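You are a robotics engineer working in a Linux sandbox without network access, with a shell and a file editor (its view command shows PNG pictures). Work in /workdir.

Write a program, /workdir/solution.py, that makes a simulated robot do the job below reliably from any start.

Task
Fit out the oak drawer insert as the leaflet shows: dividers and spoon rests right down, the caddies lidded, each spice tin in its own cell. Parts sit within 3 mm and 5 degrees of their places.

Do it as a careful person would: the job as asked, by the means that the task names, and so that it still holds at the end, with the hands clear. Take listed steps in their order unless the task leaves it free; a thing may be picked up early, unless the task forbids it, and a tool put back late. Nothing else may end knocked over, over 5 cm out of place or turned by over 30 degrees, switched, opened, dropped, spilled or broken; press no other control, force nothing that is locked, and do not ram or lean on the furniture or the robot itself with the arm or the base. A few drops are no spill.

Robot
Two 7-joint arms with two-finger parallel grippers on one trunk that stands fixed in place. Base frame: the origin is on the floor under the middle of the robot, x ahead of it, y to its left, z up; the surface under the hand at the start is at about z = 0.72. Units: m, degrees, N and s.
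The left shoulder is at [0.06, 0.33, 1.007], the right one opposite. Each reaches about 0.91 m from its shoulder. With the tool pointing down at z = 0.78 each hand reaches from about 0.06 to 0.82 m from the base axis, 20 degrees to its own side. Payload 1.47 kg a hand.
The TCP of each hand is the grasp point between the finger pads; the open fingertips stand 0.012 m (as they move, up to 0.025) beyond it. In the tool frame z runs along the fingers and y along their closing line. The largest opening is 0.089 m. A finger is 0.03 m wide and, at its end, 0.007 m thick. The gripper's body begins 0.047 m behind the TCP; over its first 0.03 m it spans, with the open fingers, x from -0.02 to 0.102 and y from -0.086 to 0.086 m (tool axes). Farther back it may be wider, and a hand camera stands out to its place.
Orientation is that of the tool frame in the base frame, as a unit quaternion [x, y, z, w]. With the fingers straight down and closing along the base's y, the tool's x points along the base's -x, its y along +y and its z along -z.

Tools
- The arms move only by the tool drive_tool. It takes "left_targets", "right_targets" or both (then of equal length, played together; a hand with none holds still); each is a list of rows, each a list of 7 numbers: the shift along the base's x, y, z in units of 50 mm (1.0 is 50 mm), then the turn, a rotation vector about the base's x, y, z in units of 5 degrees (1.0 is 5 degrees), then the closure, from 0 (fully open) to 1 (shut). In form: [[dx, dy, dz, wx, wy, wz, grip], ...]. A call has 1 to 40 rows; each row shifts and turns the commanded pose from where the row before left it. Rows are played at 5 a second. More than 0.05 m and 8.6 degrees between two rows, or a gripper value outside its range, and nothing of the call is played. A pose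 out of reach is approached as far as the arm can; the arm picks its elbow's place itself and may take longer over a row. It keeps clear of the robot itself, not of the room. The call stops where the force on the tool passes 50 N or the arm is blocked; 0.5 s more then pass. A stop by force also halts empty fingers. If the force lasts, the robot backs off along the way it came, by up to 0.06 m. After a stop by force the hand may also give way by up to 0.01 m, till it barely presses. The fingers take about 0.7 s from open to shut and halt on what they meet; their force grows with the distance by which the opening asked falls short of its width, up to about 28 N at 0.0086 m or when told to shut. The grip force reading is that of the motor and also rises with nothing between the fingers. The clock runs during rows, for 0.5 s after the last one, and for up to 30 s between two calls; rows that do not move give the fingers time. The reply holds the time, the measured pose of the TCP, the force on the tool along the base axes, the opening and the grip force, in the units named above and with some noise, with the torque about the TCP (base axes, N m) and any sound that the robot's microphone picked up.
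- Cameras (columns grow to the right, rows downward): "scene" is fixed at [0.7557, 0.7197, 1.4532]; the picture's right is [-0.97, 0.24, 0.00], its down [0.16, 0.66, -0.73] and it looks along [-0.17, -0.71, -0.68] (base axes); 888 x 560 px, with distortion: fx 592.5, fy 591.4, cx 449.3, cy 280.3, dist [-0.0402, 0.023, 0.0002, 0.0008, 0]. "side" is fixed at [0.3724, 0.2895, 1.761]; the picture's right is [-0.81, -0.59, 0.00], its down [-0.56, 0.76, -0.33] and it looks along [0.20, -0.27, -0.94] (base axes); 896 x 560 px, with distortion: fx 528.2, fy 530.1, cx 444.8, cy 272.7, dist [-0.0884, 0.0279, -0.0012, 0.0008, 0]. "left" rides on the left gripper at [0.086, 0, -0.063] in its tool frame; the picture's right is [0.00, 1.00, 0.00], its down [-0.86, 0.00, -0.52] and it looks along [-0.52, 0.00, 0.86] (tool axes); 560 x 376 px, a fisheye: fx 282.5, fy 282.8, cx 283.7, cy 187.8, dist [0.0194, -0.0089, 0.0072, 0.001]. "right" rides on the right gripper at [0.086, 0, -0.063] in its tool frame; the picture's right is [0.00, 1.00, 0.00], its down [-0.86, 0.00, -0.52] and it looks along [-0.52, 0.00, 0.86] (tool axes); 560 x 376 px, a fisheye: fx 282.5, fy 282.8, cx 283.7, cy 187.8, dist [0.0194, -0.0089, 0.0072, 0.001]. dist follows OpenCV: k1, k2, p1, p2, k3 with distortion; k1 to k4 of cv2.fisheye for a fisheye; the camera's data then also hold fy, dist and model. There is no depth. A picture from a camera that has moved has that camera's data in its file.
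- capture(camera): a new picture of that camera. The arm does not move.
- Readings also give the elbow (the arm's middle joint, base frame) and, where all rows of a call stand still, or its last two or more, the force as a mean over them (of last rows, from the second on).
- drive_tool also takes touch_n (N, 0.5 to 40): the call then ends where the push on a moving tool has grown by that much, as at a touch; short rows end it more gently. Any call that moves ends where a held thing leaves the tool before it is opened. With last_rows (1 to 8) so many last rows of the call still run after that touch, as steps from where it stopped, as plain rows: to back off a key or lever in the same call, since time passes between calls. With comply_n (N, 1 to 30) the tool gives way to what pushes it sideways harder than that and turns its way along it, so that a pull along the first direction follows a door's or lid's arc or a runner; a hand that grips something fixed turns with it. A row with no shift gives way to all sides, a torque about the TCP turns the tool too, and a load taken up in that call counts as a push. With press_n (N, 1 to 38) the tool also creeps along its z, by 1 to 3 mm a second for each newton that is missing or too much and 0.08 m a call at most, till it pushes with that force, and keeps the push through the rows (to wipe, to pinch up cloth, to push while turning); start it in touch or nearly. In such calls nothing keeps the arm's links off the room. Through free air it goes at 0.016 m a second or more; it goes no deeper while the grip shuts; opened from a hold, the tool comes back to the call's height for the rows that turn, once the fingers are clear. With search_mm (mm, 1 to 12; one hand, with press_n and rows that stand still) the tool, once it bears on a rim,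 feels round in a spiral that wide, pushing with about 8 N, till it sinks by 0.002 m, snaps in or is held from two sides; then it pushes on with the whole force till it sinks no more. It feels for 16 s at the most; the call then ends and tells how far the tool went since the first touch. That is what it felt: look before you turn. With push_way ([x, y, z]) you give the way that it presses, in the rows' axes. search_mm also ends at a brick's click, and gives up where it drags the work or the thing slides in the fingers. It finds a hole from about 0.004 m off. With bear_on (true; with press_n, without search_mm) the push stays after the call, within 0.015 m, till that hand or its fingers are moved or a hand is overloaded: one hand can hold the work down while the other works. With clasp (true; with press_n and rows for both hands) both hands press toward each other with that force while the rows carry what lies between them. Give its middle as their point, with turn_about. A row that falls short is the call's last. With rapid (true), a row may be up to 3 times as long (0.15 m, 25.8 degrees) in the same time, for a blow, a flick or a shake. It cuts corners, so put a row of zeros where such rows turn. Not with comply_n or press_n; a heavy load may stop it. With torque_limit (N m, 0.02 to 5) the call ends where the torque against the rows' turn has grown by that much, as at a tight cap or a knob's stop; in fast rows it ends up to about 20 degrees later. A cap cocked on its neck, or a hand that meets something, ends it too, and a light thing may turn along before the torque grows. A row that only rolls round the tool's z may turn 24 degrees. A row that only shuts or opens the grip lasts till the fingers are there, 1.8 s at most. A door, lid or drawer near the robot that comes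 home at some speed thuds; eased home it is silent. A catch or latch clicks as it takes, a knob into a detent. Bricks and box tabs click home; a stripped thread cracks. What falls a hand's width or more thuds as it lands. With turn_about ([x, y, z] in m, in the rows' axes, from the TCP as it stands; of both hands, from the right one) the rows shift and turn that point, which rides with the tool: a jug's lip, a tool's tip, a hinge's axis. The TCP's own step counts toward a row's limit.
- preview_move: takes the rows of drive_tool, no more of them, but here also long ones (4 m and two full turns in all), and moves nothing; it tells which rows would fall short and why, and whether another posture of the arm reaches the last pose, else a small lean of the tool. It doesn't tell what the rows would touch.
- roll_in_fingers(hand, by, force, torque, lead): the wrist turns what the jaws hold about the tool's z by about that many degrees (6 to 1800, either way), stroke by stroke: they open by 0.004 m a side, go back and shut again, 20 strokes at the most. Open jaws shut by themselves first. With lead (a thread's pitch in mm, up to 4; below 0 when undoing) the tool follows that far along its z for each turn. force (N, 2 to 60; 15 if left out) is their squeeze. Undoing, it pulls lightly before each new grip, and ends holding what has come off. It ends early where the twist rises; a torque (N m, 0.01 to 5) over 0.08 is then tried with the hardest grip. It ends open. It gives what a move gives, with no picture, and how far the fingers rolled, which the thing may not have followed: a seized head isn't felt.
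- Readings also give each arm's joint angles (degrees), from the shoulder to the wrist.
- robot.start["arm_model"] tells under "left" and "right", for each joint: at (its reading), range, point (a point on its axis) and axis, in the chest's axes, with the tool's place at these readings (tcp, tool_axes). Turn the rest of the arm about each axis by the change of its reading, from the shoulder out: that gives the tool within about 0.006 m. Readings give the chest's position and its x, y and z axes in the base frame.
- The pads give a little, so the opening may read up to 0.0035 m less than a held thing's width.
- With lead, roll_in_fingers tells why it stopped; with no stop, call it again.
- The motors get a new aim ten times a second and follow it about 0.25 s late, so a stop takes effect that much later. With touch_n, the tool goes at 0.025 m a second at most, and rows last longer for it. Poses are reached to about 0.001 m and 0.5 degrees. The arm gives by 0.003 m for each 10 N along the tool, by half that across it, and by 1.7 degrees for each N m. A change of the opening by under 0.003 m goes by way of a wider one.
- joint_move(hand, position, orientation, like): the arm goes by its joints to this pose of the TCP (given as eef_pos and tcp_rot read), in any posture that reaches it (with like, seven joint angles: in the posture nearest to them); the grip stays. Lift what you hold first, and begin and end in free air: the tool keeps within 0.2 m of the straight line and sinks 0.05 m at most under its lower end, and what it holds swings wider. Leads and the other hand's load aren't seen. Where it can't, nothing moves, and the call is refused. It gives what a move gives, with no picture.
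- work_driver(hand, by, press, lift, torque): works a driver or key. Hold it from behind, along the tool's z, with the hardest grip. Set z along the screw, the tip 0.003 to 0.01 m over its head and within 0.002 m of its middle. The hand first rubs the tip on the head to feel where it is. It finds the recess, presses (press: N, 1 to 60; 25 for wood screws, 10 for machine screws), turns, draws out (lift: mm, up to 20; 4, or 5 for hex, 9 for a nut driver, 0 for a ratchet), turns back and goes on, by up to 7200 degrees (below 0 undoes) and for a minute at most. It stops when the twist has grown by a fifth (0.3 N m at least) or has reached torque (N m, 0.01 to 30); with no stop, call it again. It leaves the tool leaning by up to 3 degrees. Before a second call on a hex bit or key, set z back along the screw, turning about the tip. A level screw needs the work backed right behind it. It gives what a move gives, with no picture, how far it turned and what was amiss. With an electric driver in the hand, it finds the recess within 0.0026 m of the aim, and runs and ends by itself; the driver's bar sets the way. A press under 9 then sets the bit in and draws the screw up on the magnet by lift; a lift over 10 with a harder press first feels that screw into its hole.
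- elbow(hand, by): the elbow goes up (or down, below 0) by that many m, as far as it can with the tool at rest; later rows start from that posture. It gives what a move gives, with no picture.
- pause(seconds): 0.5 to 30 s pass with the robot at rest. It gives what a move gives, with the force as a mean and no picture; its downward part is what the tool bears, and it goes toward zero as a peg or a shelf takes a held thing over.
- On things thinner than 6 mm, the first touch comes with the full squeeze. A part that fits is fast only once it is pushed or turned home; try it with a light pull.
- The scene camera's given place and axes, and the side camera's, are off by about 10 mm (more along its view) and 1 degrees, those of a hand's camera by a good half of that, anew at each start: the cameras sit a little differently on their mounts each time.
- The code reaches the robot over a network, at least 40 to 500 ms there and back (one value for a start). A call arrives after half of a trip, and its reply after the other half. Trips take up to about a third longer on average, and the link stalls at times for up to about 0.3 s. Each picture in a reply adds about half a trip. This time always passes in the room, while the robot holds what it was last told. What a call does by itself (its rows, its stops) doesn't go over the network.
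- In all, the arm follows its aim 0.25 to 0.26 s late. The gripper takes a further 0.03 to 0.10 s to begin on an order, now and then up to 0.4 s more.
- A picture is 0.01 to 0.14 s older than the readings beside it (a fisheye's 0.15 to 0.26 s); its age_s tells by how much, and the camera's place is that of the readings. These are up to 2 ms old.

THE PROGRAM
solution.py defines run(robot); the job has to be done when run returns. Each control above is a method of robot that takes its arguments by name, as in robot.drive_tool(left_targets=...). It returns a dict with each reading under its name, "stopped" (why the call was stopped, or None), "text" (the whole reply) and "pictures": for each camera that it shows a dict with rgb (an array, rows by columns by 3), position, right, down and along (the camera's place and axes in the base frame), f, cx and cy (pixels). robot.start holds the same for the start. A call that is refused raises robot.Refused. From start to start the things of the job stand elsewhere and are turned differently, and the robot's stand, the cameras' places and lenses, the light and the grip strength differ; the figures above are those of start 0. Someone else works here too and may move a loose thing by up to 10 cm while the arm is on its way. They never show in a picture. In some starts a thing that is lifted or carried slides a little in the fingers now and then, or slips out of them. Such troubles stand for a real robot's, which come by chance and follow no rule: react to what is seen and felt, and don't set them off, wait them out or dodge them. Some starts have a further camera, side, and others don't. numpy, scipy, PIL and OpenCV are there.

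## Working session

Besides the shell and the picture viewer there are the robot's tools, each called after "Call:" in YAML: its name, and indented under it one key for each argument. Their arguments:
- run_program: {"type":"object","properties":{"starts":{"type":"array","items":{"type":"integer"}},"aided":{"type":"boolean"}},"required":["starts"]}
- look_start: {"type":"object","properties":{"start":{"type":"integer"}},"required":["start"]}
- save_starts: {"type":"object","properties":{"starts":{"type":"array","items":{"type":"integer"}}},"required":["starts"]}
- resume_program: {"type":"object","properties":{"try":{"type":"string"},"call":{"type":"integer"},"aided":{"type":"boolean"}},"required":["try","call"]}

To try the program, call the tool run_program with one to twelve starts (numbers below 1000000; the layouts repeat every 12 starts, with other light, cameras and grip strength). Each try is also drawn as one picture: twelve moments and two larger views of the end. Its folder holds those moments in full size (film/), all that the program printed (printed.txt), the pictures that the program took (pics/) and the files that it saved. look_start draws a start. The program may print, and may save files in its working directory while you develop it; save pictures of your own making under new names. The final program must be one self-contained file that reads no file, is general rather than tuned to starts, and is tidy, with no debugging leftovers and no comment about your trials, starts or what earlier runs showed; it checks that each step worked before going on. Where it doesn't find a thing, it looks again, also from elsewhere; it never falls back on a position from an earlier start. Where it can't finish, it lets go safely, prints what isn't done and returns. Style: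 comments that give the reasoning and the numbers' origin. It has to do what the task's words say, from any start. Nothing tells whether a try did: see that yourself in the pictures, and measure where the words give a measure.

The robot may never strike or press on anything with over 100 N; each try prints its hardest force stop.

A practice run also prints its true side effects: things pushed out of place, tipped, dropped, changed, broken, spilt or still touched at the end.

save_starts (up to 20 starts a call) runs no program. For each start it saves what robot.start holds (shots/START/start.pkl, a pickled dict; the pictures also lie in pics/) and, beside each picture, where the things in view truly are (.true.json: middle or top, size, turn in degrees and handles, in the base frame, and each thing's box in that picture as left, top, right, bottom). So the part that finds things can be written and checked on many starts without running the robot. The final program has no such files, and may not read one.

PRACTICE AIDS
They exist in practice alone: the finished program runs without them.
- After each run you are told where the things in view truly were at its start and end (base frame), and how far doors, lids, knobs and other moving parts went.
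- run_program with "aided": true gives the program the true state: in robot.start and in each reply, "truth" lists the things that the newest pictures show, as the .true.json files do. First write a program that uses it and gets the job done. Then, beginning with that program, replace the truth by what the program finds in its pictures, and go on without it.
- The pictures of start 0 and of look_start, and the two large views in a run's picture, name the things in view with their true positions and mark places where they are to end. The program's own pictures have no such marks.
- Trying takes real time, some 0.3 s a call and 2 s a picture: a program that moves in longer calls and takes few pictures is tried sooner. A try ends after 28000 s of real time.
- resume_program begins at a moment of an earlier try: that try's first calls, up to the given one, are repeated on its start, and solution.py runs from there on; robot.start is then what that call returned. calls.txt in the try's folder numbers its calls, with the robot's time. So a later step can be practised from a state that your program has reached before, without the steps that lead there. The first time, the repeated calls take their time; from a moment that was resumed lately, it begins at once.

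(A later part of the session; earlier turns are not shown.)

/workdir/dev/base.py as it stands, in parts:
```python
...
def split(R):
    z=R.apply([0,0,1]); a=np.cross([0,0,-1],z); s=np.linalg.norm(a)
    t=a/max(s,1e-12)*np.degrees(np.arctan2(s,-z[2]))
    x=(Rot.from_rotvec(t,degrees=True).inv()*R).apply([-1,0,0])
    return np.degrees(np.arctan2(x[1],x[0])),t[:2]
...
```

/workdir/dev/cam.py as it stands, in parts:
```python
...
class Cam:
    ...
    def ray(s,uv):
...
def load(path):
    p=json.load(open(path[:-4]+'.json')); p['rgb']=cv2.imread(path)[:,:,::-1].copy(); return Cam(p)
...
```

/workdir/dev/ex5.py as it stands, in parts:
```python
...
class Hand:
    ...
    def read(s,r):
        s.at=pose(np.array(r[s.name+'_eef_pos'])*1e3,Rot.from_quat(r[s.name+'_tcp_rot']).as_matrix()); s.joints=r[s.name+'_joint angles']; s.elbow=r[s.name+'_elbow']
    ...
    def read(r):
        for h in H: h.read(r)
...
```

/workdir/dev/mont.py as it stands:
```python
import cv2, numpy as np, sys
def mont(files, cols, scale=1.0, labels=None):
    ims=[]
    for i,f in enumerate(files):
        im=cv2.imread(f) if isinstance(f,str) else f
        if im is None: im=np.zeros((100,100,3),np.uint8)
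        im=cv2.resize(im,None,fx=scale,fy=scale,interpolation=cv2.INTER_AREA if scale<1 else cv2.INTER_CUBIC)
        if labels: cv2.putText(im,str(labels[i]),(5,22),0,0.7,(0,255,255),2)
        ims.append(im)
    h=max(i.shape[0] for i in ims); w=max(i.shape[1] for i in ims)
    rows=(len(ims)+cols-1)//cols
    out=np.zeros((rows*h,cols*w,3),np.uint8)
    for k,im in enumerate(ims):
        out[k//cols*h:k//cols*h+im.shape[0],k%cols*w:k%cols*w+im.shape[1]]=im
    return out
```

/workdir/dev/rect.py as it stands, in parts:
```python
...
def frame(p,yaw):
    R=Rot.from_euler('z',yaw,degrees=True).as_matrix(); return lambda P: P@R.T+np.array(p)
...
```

View /workdir/view/a.png

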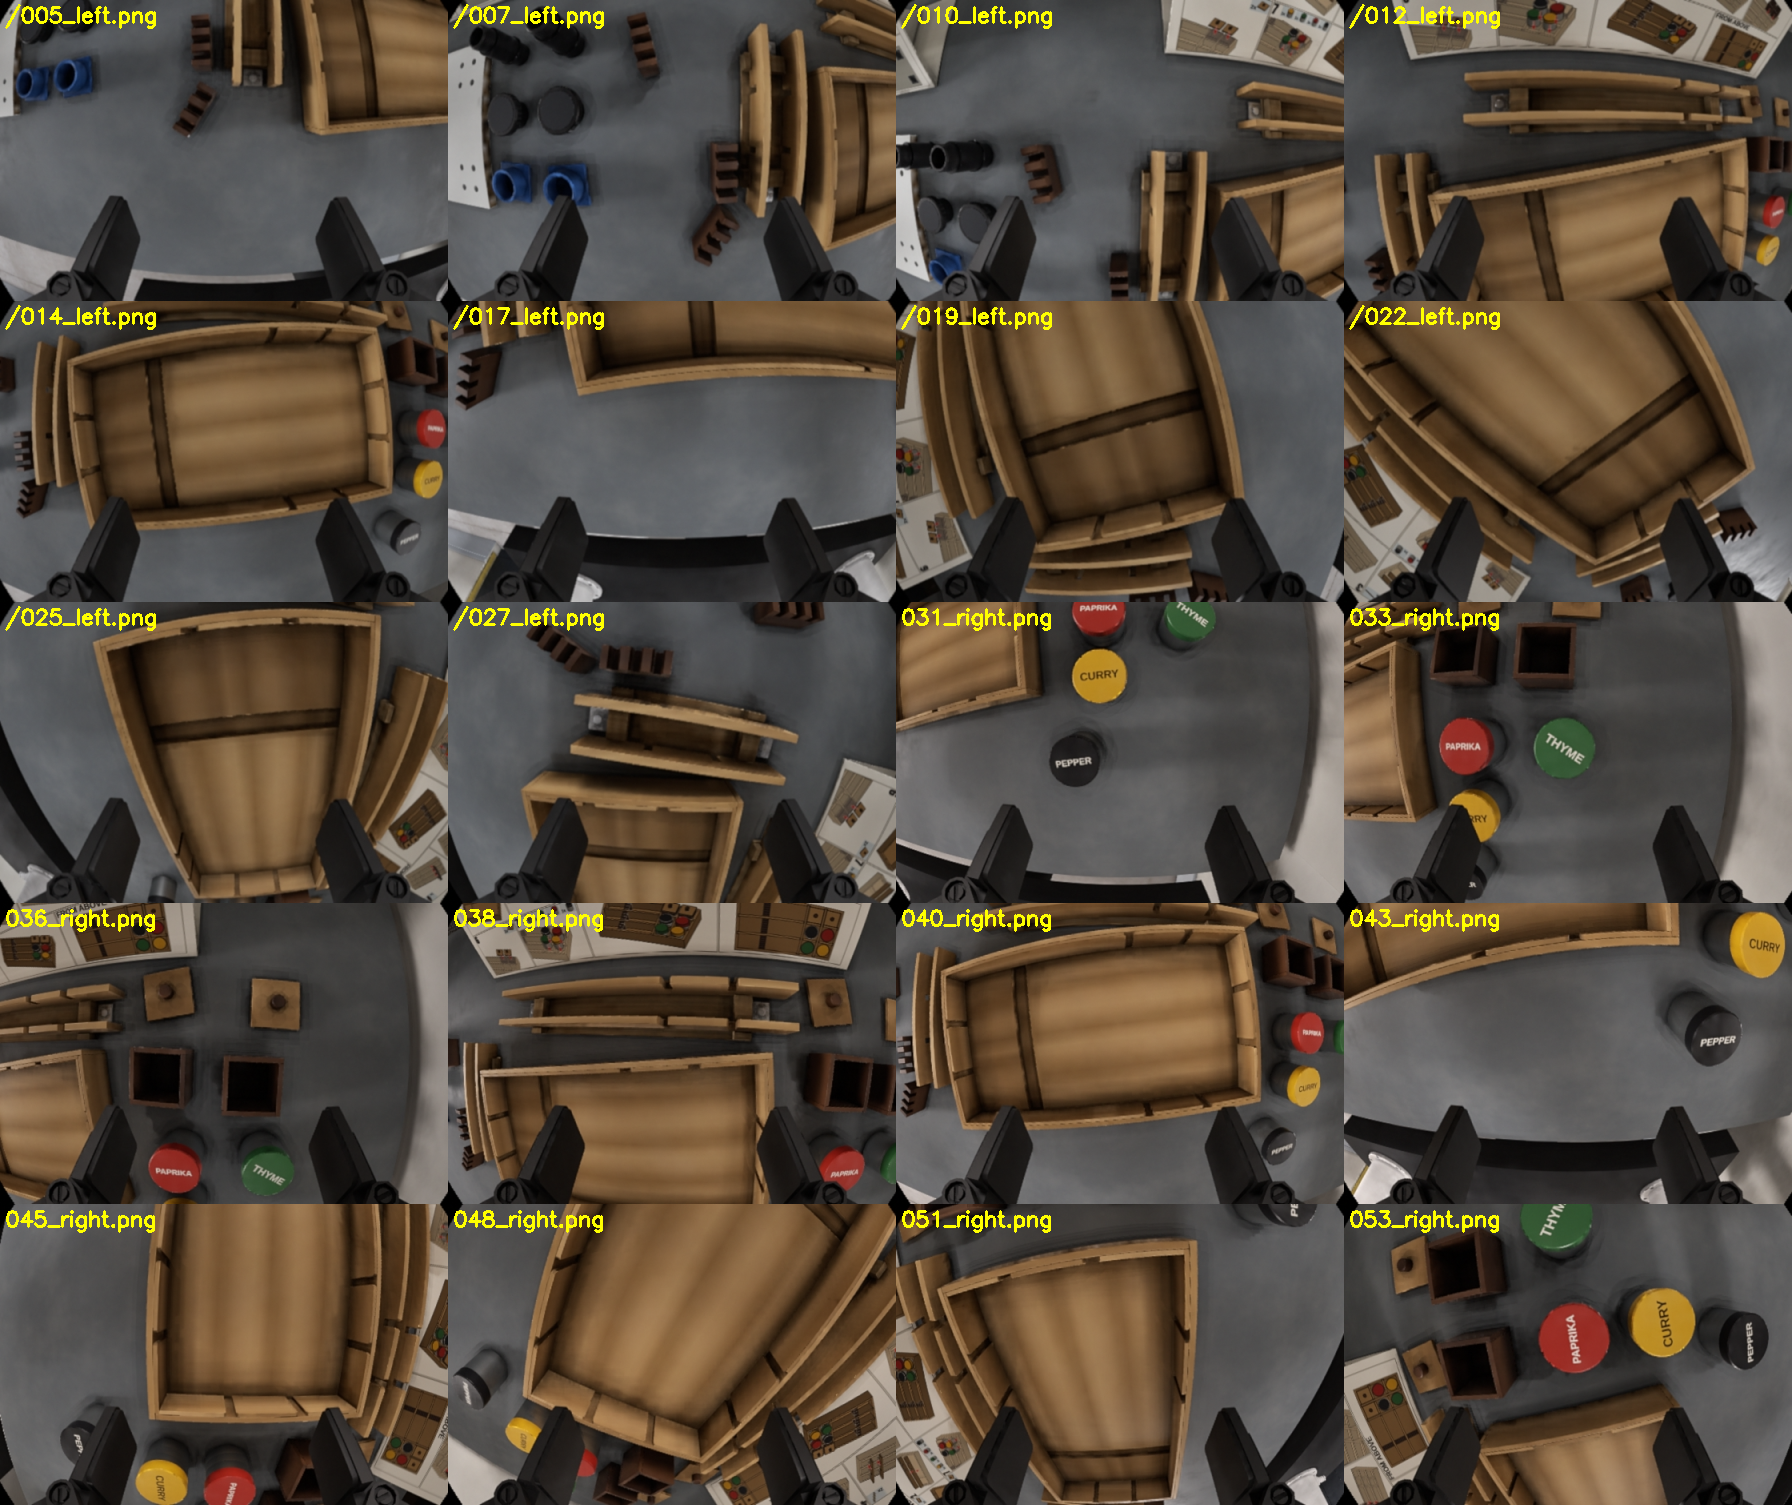

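```bash
cd /workdir && cat > src/10_geometry.py <<'EOF'
import itertools

import cv2
import numpy as np
from scipy import ndimage
from scipy.spatial.transform import Rotation

cv2.setNumThreads(1)


# ================================================================ poses

UP = np.array([0.0, 0.0, 1.0])


def turn(*vector):
    """Rotation matrix of a rotation vector in degrees."""
    return cv2.Rodrigues(np.radians(np.array(vector, float)))[0]


def turn_vector(rotation):
    return Rotation.from_matrix(rotation).as_rotvec(degrees=True)


def pose(place=(0, 0, 0), rotation=np.eye(3)):
    result = np.eye(4)
    result[:3, :3], result[:3, 3] = rotation, place
    return result


def inverse(frame):
    return pose(-frame[:3, 3] @ frame[:3, :3], frame[:3, :3].T)


def apply(frame, points):
    return np.asarray(points) @ frame[:3, :3].T + frame[:3, 3]


def nudged(frame, step, pivot):
    """The frame shifted by step[:3] and turned by step[3:] about a pivot, in base axes."""
    rotation = turn(*step[3:])
    return pose(pivot + step[:3] - rotation @ pivot, rotation) @ frame


def raised(frame, height):
    return pose(height * UP) @ frame


def unit(vectors):
    return vectors / (np.linalg.norm(vectors, axis=-1, keepdims=True) + 1e-12)


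def angle(a, b):
    return np.degrees(np.arccos(np.clip(unit(a) @ unit(b), -1, 1)))


def spread(low, high, pitch):
    """Midpoints of equal steps, about a pitch long, from low to high."""
    count = max(1, round((high - low) / pitch))
    return low + (np.arange(count) + 0.5) * (high - low) / count


# ================================================================ shapes

TOP, OAK, WALNUT, RED, GREEN, YELLOW, BLACK, STEEL, GRIPPER = range(9)


def box(stuff, x, y, z):
    """A solid from its extent along each axis: (from, to), or one number for a centred width."""
    extents = [(-e / 2, e / 2) if np.isscalar(e) else sorted(e) for e in (x, y, z)]
    return stuff, False, extents


def disc(stuff, diameter, z):
    return stuff, True, box(stuff, diameter, diameter, z)[2]


def between(length, gaps, width):
    """The stretches of a centred length that are left between gaps of the given width."""
    ends = [-length / 2, *(g + s * width / 2 for g in gaps for s in (-1, 1)), length / 2]
    return list(zip(ends[::2], ends[1::2]))


class Shape:
    """A union of boxes and of cylinders along z, with sample points on its convex edges."""

    def __init__(self, solids, pitch=None):
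        self.stuff, self.round, extents = map(np.array, zip(*solids))
        self.centres, self.halves = extents.mean(2), np.diff(extents)[..., 0] / 2
        self.low, self.high = extents[..., 0].min(0), extents[..., 1].max(0)
        self.middle, self.size = (self.low + self.high) / 2, self.high - self.low
        if pitch:
            self.sample_edges(pitch)

    def sample_edges(self, pitch):
        rows = []                       # point, tangent, the two faces' normals, stuff, smooth
        for centre, half, is_round, stuff in zip(self.centres, self.halves, self.round, self.stuff):
            if is_round:
                for bearing, side in itertools.product(spread(0, 360, 57 * pitch / half[0]), (-1, 1)):
                    out, along, _ = turn(0, 0, bearing).T
                    rows.append((centre + out * half[0] + side * half[2] * UP, along, out, side * UP, stuff, False))
                # A cylinder's outline depends on the view: lines every 6 degrees stand for it.
                for bearing, z in itertools.product(spread(0, 360, 6), spread(-half[2], half[2], pitch)):
                    before, out, after = (turn(0, 0, bearing + d)[:, 0] for d in (-3, 0, 3))
                    rows.append((centre + out * half[0] + z * UP, UP, before, after, stuff, True))
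                continue
            for axis, a, b in itertools.product(range(3), (-1, 1), (-1, 1)):
                along, first, second = np.roll(np.eye(3), -axis, 0) * [[1], [a], [b]]
                for s in spread(-half[axis], half[axis], pitch):
                    rows.append((centre + (first + second) * half + s * along, along, first, second, stuff, False))
        points, tangents, first, second, stuff, smooth = map(np.array, zip(*rows))
        # Where solids abut there is no edge: just outside either face must be air.
        inside = np.where(smooth[:, None], 0.0, 0.05)
        keep = ((self.distance(points + 0.2 * first - inside * second) > 0)
                & (self.distance(points + 0.2 * second - inside * first) > 0))
        self.points, self.tangents, self.edge_stuff, self.smooth = (a[keep] for a in (points, tangents, stuff, smooth))
        self.normals = np.stack([first, second], 1)[keep]

    def distance(self, points):
        """Distance of points from the surface, below zero inside."""
        offset = np.abs(points[:, None] - self.centres)
        radial = np.hypot(offset[:, self.round, 0], offset[:, self.round, 1])
        offset[:, self.round, 0], offset[:, self.round, 1] = radial, 0
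        offset -= self.halves
        return (np.linalg.norm(np.maximum(offset, 0), axis=2) + np.minimum(offset.max(2), 0)).min(1)

    def cast(self, origin, rays):
        """How far each ray goes before it enters the shape (inf for a miss), and what it meets."""
        start = origin - self.centres
        slope = 1 / (rays[:, None] + 1e-12)
        enter = -start * slope - self.halves * np.abs(slope)
        leave = -start * slope + self.halves * np.abs(slope)
        for k in np.flatnonzero(self.round):
            flat = (rays[:, :2] ** 2).sum(1) + 1e-12
            closest = -(rays[:, :2] @ start[k, :2]) / flat
            chord = closest ** 2 - (start[k, :2] @ start[k, :2] - self.halves[k, 0] ** 2) / flat
            chord = np.where(chord > 0, np.sqrt(np.abs(chord)), -1)
            enter[:, k, 0], leave[:, k, 0] = closest - chord, closest + chord
        enter, leave = enter.max(2), leave.min(2)
        depth = np.where((enter < leave) & (enter > 0), enter, np.inf)
        return depth.min(1), self.stuff[depth.argmin(1)]


class Thing:
    """A shape at a pose; the pose is None while its whereabouts are unknown."""

    def __init__(self, shape, at=None, name=""):
        self.shape, self.at, self.name = shape, at, name

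    @property
    def middle(self):
        return apply(self.at, self.shape.middle)

    def distance(self, points):
        return self.shape.distance(apply(inverse(self.at), points))


def cast(things, origin, rays):
    """Depth and stuff of the nearest of several things along each ray; a miss is the table top."""
    depth, stuff = np.full(len(rays), np.inf), np.full(len(rays), TOP)
    for thing in things:
        start, local = apply(inverse(thing.at), origin), rays @ thing.at[:3, :3]
        ends = (np.stack([thing.shape.low, thing.shape.high])[:, None] - start) / (local + 1e-12)
        near = np.flatnonzero(ends.min(0).max(1) < np.minimum(ends.max(0).min(1), depth))
        if len(near):
            found, met = thing.shape.cast(start, local[near])
            closer = found < depth[near]
            depth[near[closer]], stuff[near[closer]] = found[closer], met[closer]
    return depth, stuff
EOF
cat > src/20_kit.py <<'EOF'


# ================================================================ the kit

FLOOR, RIM = 12, 56
CHANNEL_U, CHANNEL_DEPTH = -94, 4
LONG_V, CROSS_U = (-34.5, 34.5), (55, 124)
ROWS_V, CELLS_U = (-69, 0, 69), (89.5, 158.5)
SLOT, MOUTH = 9, 12


def slotted(stuff, length, thickness, height, slots, width, slot_z, across=False):
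    """A board along x (along y if across) with slots over the heights slot_z."""
    spans = [(s, slot_z) for s in between(length, slots, width)]
    spans += [(length, z) for z in ((height[0], slot_z[0]), (slot_z[1], height[1])) if z[1] > z[0]]
    return [box(stuff, *((thickness, s) if across else (s, thickness)), z) for s, z in spans]


def insert_solids():
    solids = [box(OAK, 398, 219, (0, FLOOR - CHANNEL_DEPTH))]
    solids += [box(OAK, u, 219, (FLOOR - CHANNEL_DEPTH, FLOOR)) for u in between(398, [CHANNEL_U], 21)]
    for side in (-1, 1):
        solids += [box(OAK, 398, (103.5 * side, 109.5 * side), (0, RIM)),
                   box(OAK, (193 * side, 199 * side), 207, (0, RIM))]
        solids += slotted(OAK, 386, (99.5 * side, 103.5 * side), (0, RIM), CROSS_U, SLOT, (FLOOR, RIM))
        solids += slotted(OAK, 199, (189 * side, 193 * side), (0, RIM), LONG_V, SLOT, (FLOOR, RIM), across=True)
    return solids


INSERT = Shape(insert_solids(), 4)
LONG = Shape(slotted(OAK, 384, 8, (0, 44), CROSS_U, SLOT, (22, 44)), 3)
CROSS = Shape(slotted(OAK, 205, 8, (0, 44), LONG_V, SLOT, (0, 22)), 2)
REST = Shape(slotted(WALNUT, 59, 20, (0, 50), (-18, 0, 18), 7.5, (35, 50)), 2)
CADDY = Shape([box(WALNUT, 58, 58, (0, 5))]
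              + [box(WALNUT, 58, (24 * s, 29 * s), (5, 58)) for s in (-1, 1)]
              + [box(WALNUT, (24 * s, 29 * s), 48, (5, 58)) for s in (-1, 1)], 2)
LID = Shape([box(OAK, 46, 46, (0, 6)), box(OAK, 58, 58, (6, 11)), disc(WALNUT, 16, (11, 27))], 2)
TINS = {name: Shape([disc(colour, 56, (48, 62)), disc(STEEL, 55, (0, 48))], 2)
        for name, colour in (("pepper", BLACK), ("paprika", RED), ("thyme", GREEN), ("curry", YELLOW))}


def fingertip(opening):
    """How far the tips stand beyond the TCP: the fingers ride on 55 mm cranks, so the
    12 mm given for the open hand grow to 25 mm as it shuts."""
    return np.sqrt(55 ** 2 - (opening / 2 - 9) ** 2) - 30


def finger_solids(opening, margin=0.0):
    """Both fingers in the tool frame: 30 mm wide, 7 mm thick at the end, thicker farther up."""
    tip, pad = fingertip(opening), opening / 2
    steps = ((7, -margin, 10), (13, 10 - margin, 40), (30, 40 - margin, 75))
    return [box(GRIPPER, 30 + 2 * margin, (side * pad, side * (pad + thick + margin)), (tip - a, tip - b))
            for side in (-1, 1) for thick, a, b in steps]
EOF
cat > dev/lib.py <<'EOF'
import sys,glob,pickle,json,time,os
sys.path.insert(0,'/workdir/dev')
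from mont import mont
for _f in sorted(glob.glob('/workdir/src/[1-8]*.py')): exec(compile(open(_f).read(),_f,'exec'))
def loadpic(f):
    p=json.load(open(f[:-4]+'.json')); p['rgb']=cv2.imread(f)[:,:,::-1].copy(); return p
SH={'oak drawer insert':INSERT,'long divider':LONG,'cross divider':CROSS,'spoon rest':REST,'walnut caddy':CADDY,'caddy lid':LID,**{k+' tin':v for k,v in TINS.items()}}
def truth(n):
    T={}
    for f in glob.glob(f'/workdir/shots/{n%12}/pics/*.true.json'):
        for t in json.load(open(f))['things']: T[(t['name'],tuple(t['centre']))]=t
    return [Thing(SH[t['name']],pose([t['centre'][0]*1e3,t['centre'][1]*1e3,t['foot_top_z'][0]*1e3],turn(0,0,t['yaw'])),t['name']) for t in T.values()]
def survey_files(n): return [x for x in sorted(glob.glob(f'/workdir/runs/007_start{n}/pics/*.png')) if '000_' not in x]
EOF
cat > dev/colours.py <<'EOF'
from lib import *
from cam import Cam
out=[];ims=[]
for n in range(12):
    th=truth(n)
    for f in survey_files(n):
        p=loadpic(f); c=Cam(p); h=int('right' in f)
        tool=pose(c.pos*1e3,c.R.T)@inverse(pose([86.4,0,-63.6],np.array([[0,1,0],[-.8563,0,-.5165],[-.5165,0,.8563]]).T))
        X,Y=np.meshgrid(np.arange(2,560,4),np.arange(2,376,4)); r=c.ray(np.c_[X.ravel(),Y.ravel()])
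        d,s=cast(th+[Thing(Shape(finger_solids(88.9,2)),tool)],c.pos*1e3,r)
        P=c.pos*1e3+r*((720-c.pos[2]*1e3)/r[:,2])[:,None]
        s[(s==0)&~((r[:,2]<0)&(P[:,0]>240)&(P[:,0]<830)&(abs(P[:,1])<490))]=9
        s=s.reshape(X.shape); ok=ndimage.minimum_filter(s,3)==ndimage.maximum_filter(s,3)
        rgb=cv2.GaussianBlur(p['rgb'].astype(np.float32),(0,0),0.7)[Y,X]
        out.append((n,h,s[ok],rgb[ok]))
pickle.dump(out,open('dev/col.pkl','wb'))
for n in range(12):
    for h in (0,1):
        print(n,h,[np.round(np.median(o[3][o[2]==0],0)).astype(int).tolist() for o in out if o[:2]==(n,h)][::2])
EOF
time python3 dev/colours.py
```

```text
0 0 [[92, 97, 101], [73, 75, 77], [86, 88, 90], [93, 98, 103], [83, 87, 91]]
0 1 [[107, 103, 100], [84, 79, 75], [116, 112, 109], [119, 115, 112], [118, 114, 111]]
1 0 [[88, 89, 92], [64, 64, 65], [71, 71, 72], [79, 80, 84], [87, 88, 91]]
1 1 [[66, 68, 69], [57, 57, 58], [81, 81, 82], [87, 89, 92], [75, 73, 73]]
2 0 [[104, 105, 107], [80, 80, 82], [79, 80, 81], [103, 103, 105], [97, 97, 99]]
2 1 [[88, 82, 79], [78, 72, 68], [87, 79, 76], [121, 112, 108], [85, 78, 75]]
3 0 [[114, 113, 119], [77, 75, 79], [105, 104, 109], [108, 107, 114], [95, 94, 98]]
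3 1 [[86, 88, 93], [64, 63, 65], [90, 90, 94], [87, 88, 91], [99, 101, 106]]
4 0 [[157, 155, 155], [94, 93, 93], [93, 93, 94], [146, 144, 143], [118, 117, 118]]
4 1 [[93, 95, 97], [73, 74, 74], [101, 102, 104], [106, 108, 112], [97, 97, 100]]
5 0 [[126, 125, 125], [90, 87, 87], [89, 87, 85], [105, 104, 105], [92, 91, 92]]
5 1 [[86, 88, 90], [69, 69, 69], [95, 95, 96], [110, 112, 115], [96, 96, 97]]
6 0 [[86, 88, 91], [81, 82, 84], [80, 81, 81], [86, 88, 91], [87, 90, 90]]
6 1 [[85, 84, 84], [56, 53, 52], [87, 86, 85], [85, 84, 83], [85, 83, 83]]
7 0 [[104, 101, 97], [94, 91, 88], [90, 87, 84], [90, 87, 85], [96, 92, 88]]
7 1 [[102, 110, 116], [62, 66, 67], [103, 110, 115], [116, 124, 128], [105, 112, 116]]
8 0 [[102, 105, 109], [85, 87, 90], [101, 103, 106], [89, 92, 95], [97, 99, 103]]
8 1 [[84, 89, 92], [62, 63, 65], [89, 94, 98], [91, 96, 100], [94, 100, 104]]
9 0 [[106, 103, 99], [66, 63, 60], [73, 69, 66], [98, 95, 92], [90, 85, 72]]
9 1 [[99, 92, 85], [71, 65, 60], [88, 82, 77], [90, 84, 78], [98, 92, 85]]
10 0 [[111, 110, 110], [91, 89, 89], [82, 80, 78], [106, 105, 105], [84, 79, 76]]
10 1 [[89, 90, 89], [64, 64, 61], [94, 94, 91], [89, 89, 87], [91, 92, 87]]
11 0 [[91, 95, 99], [74, 76, 78], [76, 79, 81], [95, 99, 103], [82, 83, 84]]
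11 1 [[75, 77, 79], [54, 54, 53], [70, 71, 72], [79, 81, 82], [88, 91, 93]]
real	0m12.795s
user	0m12.107s
sys	0m0.455s
```

```bash
cd /workdir && cat > dev/colours2.py <<'EOF'
from lib import *
out=pickle.load(open('dev/col.pkl','rb'))
S=[];C=[]
for n,h,s,rgb in out:
    mx=rgb.max(1); mn=rgb.min(1)
    g=(mx-mn<0.22*mx)&(mx>50)&(mx<170)
    w=np.median(rgb[g]/rgb[g].mean(1,keepdims=True),0)
    S.append(s); C.append(rgb/w)
S=np.concatenate(S); C=np.concatenate(C).astype(np.float32)
hsv=cv2.cvtColor(C[None]/255,cv2.COLOR_RGB2HSV)[0]; H=(hsv[:,0]+60)%360-60
names='TOP OAK WALNUT RED GREEN YELLOW BLACK STEEL GRIP'.split()
ims=[]
for k in range(9):
    m=S==k; q=[1,5,25,50,75,95,99]
    print(names[k],m.sum(),'H',np.percentile(H[m],q).round(),'S',np.percentile(hsv[m,1],q).round(2),'V',(np.percentile(hsv[m,2],q)*255).round())
def hist(a,b,ra,rb):
    im=np.zeros((400,600,3),np.float32)
    for k,col in ((0,(1,1,1)),(1,(1,.6,0)),(2,(1,0,1)),(3,(0,0,1)),(5,(0,1,1))):
        h=np.histogram2d(b[S==k],a[S==k],(200,300),(rb,ra))[0][::-1]; h=np.log1p(h/h.max()*300); h=cv2.resize(h/h.max(),(600,400),interpolation=0)
        im=np.maximum(im,h[...,None]*col)
    return (im*255).astype(np.uint8)
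cv2.imwrite('view/a.png',mont([hist(H,hsv[:,1],(-10,50),(0,1)),hist(H,hsv[:,2]*255,(-10,50),(0,250)),hist(hsv[:,1],hsv[:,2]*255,(0,1),(0,250))],3,1,['H -10..50 / S','H / V 0..250','S / V']))
EOF
python3 dev/colours2.py
```

```text
TOP 878583 H [-46.  -7.  30. 126. 216. 255. 286.] S [0.   0.   0.01 0.02 0.04 0.26 0.65] V [ 28.  43.  68.  88. 107. 140. 166.]
OAK 862588 H [25. 28. 30. 31. 32. 35. 37.] S [0.37 0.43 0.49 0.54 0.6  0.71 0.8 ] V [ 25.  44.  85. 121. 150. 191. 214.]
WALNUT 52640 H [-13.   6.  16.  19.  21.  25.  44.] S [0.06 0.31 0.47 0.57 0.66 0.77 0.87] V [  2.   3.  10.  31.  53.  84. 115.]
RED 11273 H [ 2.  3.  4.  4.  5.  9. 13.] S [0.18 0.26 0.68 0.73 0.75 0.79 0.87] V [ 65. 105. 137. 151. 168. 195. 221.]
GREEN 6794 H [ 68.  89. 118. 121. 122. 125. 129.] S [0.06 0.1  0.29 0.37 0.4  0.44 0.55] V [ 41.  65.  87.  96. 116. 165. 199.]
YELLOW 9799 H [36. 39. 41. 43. 44. 45. 47.] S [0.24 0.58 0.71 0.76 0.8  0.87 0.92] V [ 67. 111. 170. 190. 209. 229. 249.]
BLACK 6570 H [-57. -47. -17.  12.  34. 287. 297.] S [0.01 0.02 0.03 0.04 0.06 0.1  0.18] V [  9.  18.  37.  55.  83. 158. 192.]
STEEL 8855 H [-27.  10.  29.  42. 146. 227. 269.] S [0.   0.01 0.02 0.05 0.13 0.42 0.73] V [ 17.  25.  37.  47.  59.  83. 146.]
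GRIP 350400 H [-37.  -3.  21.  29.  36. 219. 271.] S [0.   0.01 0.05 0.1  0.19 0.5  0.66] V [  4.  10.  23.  33.  72. 160. 194.]
```

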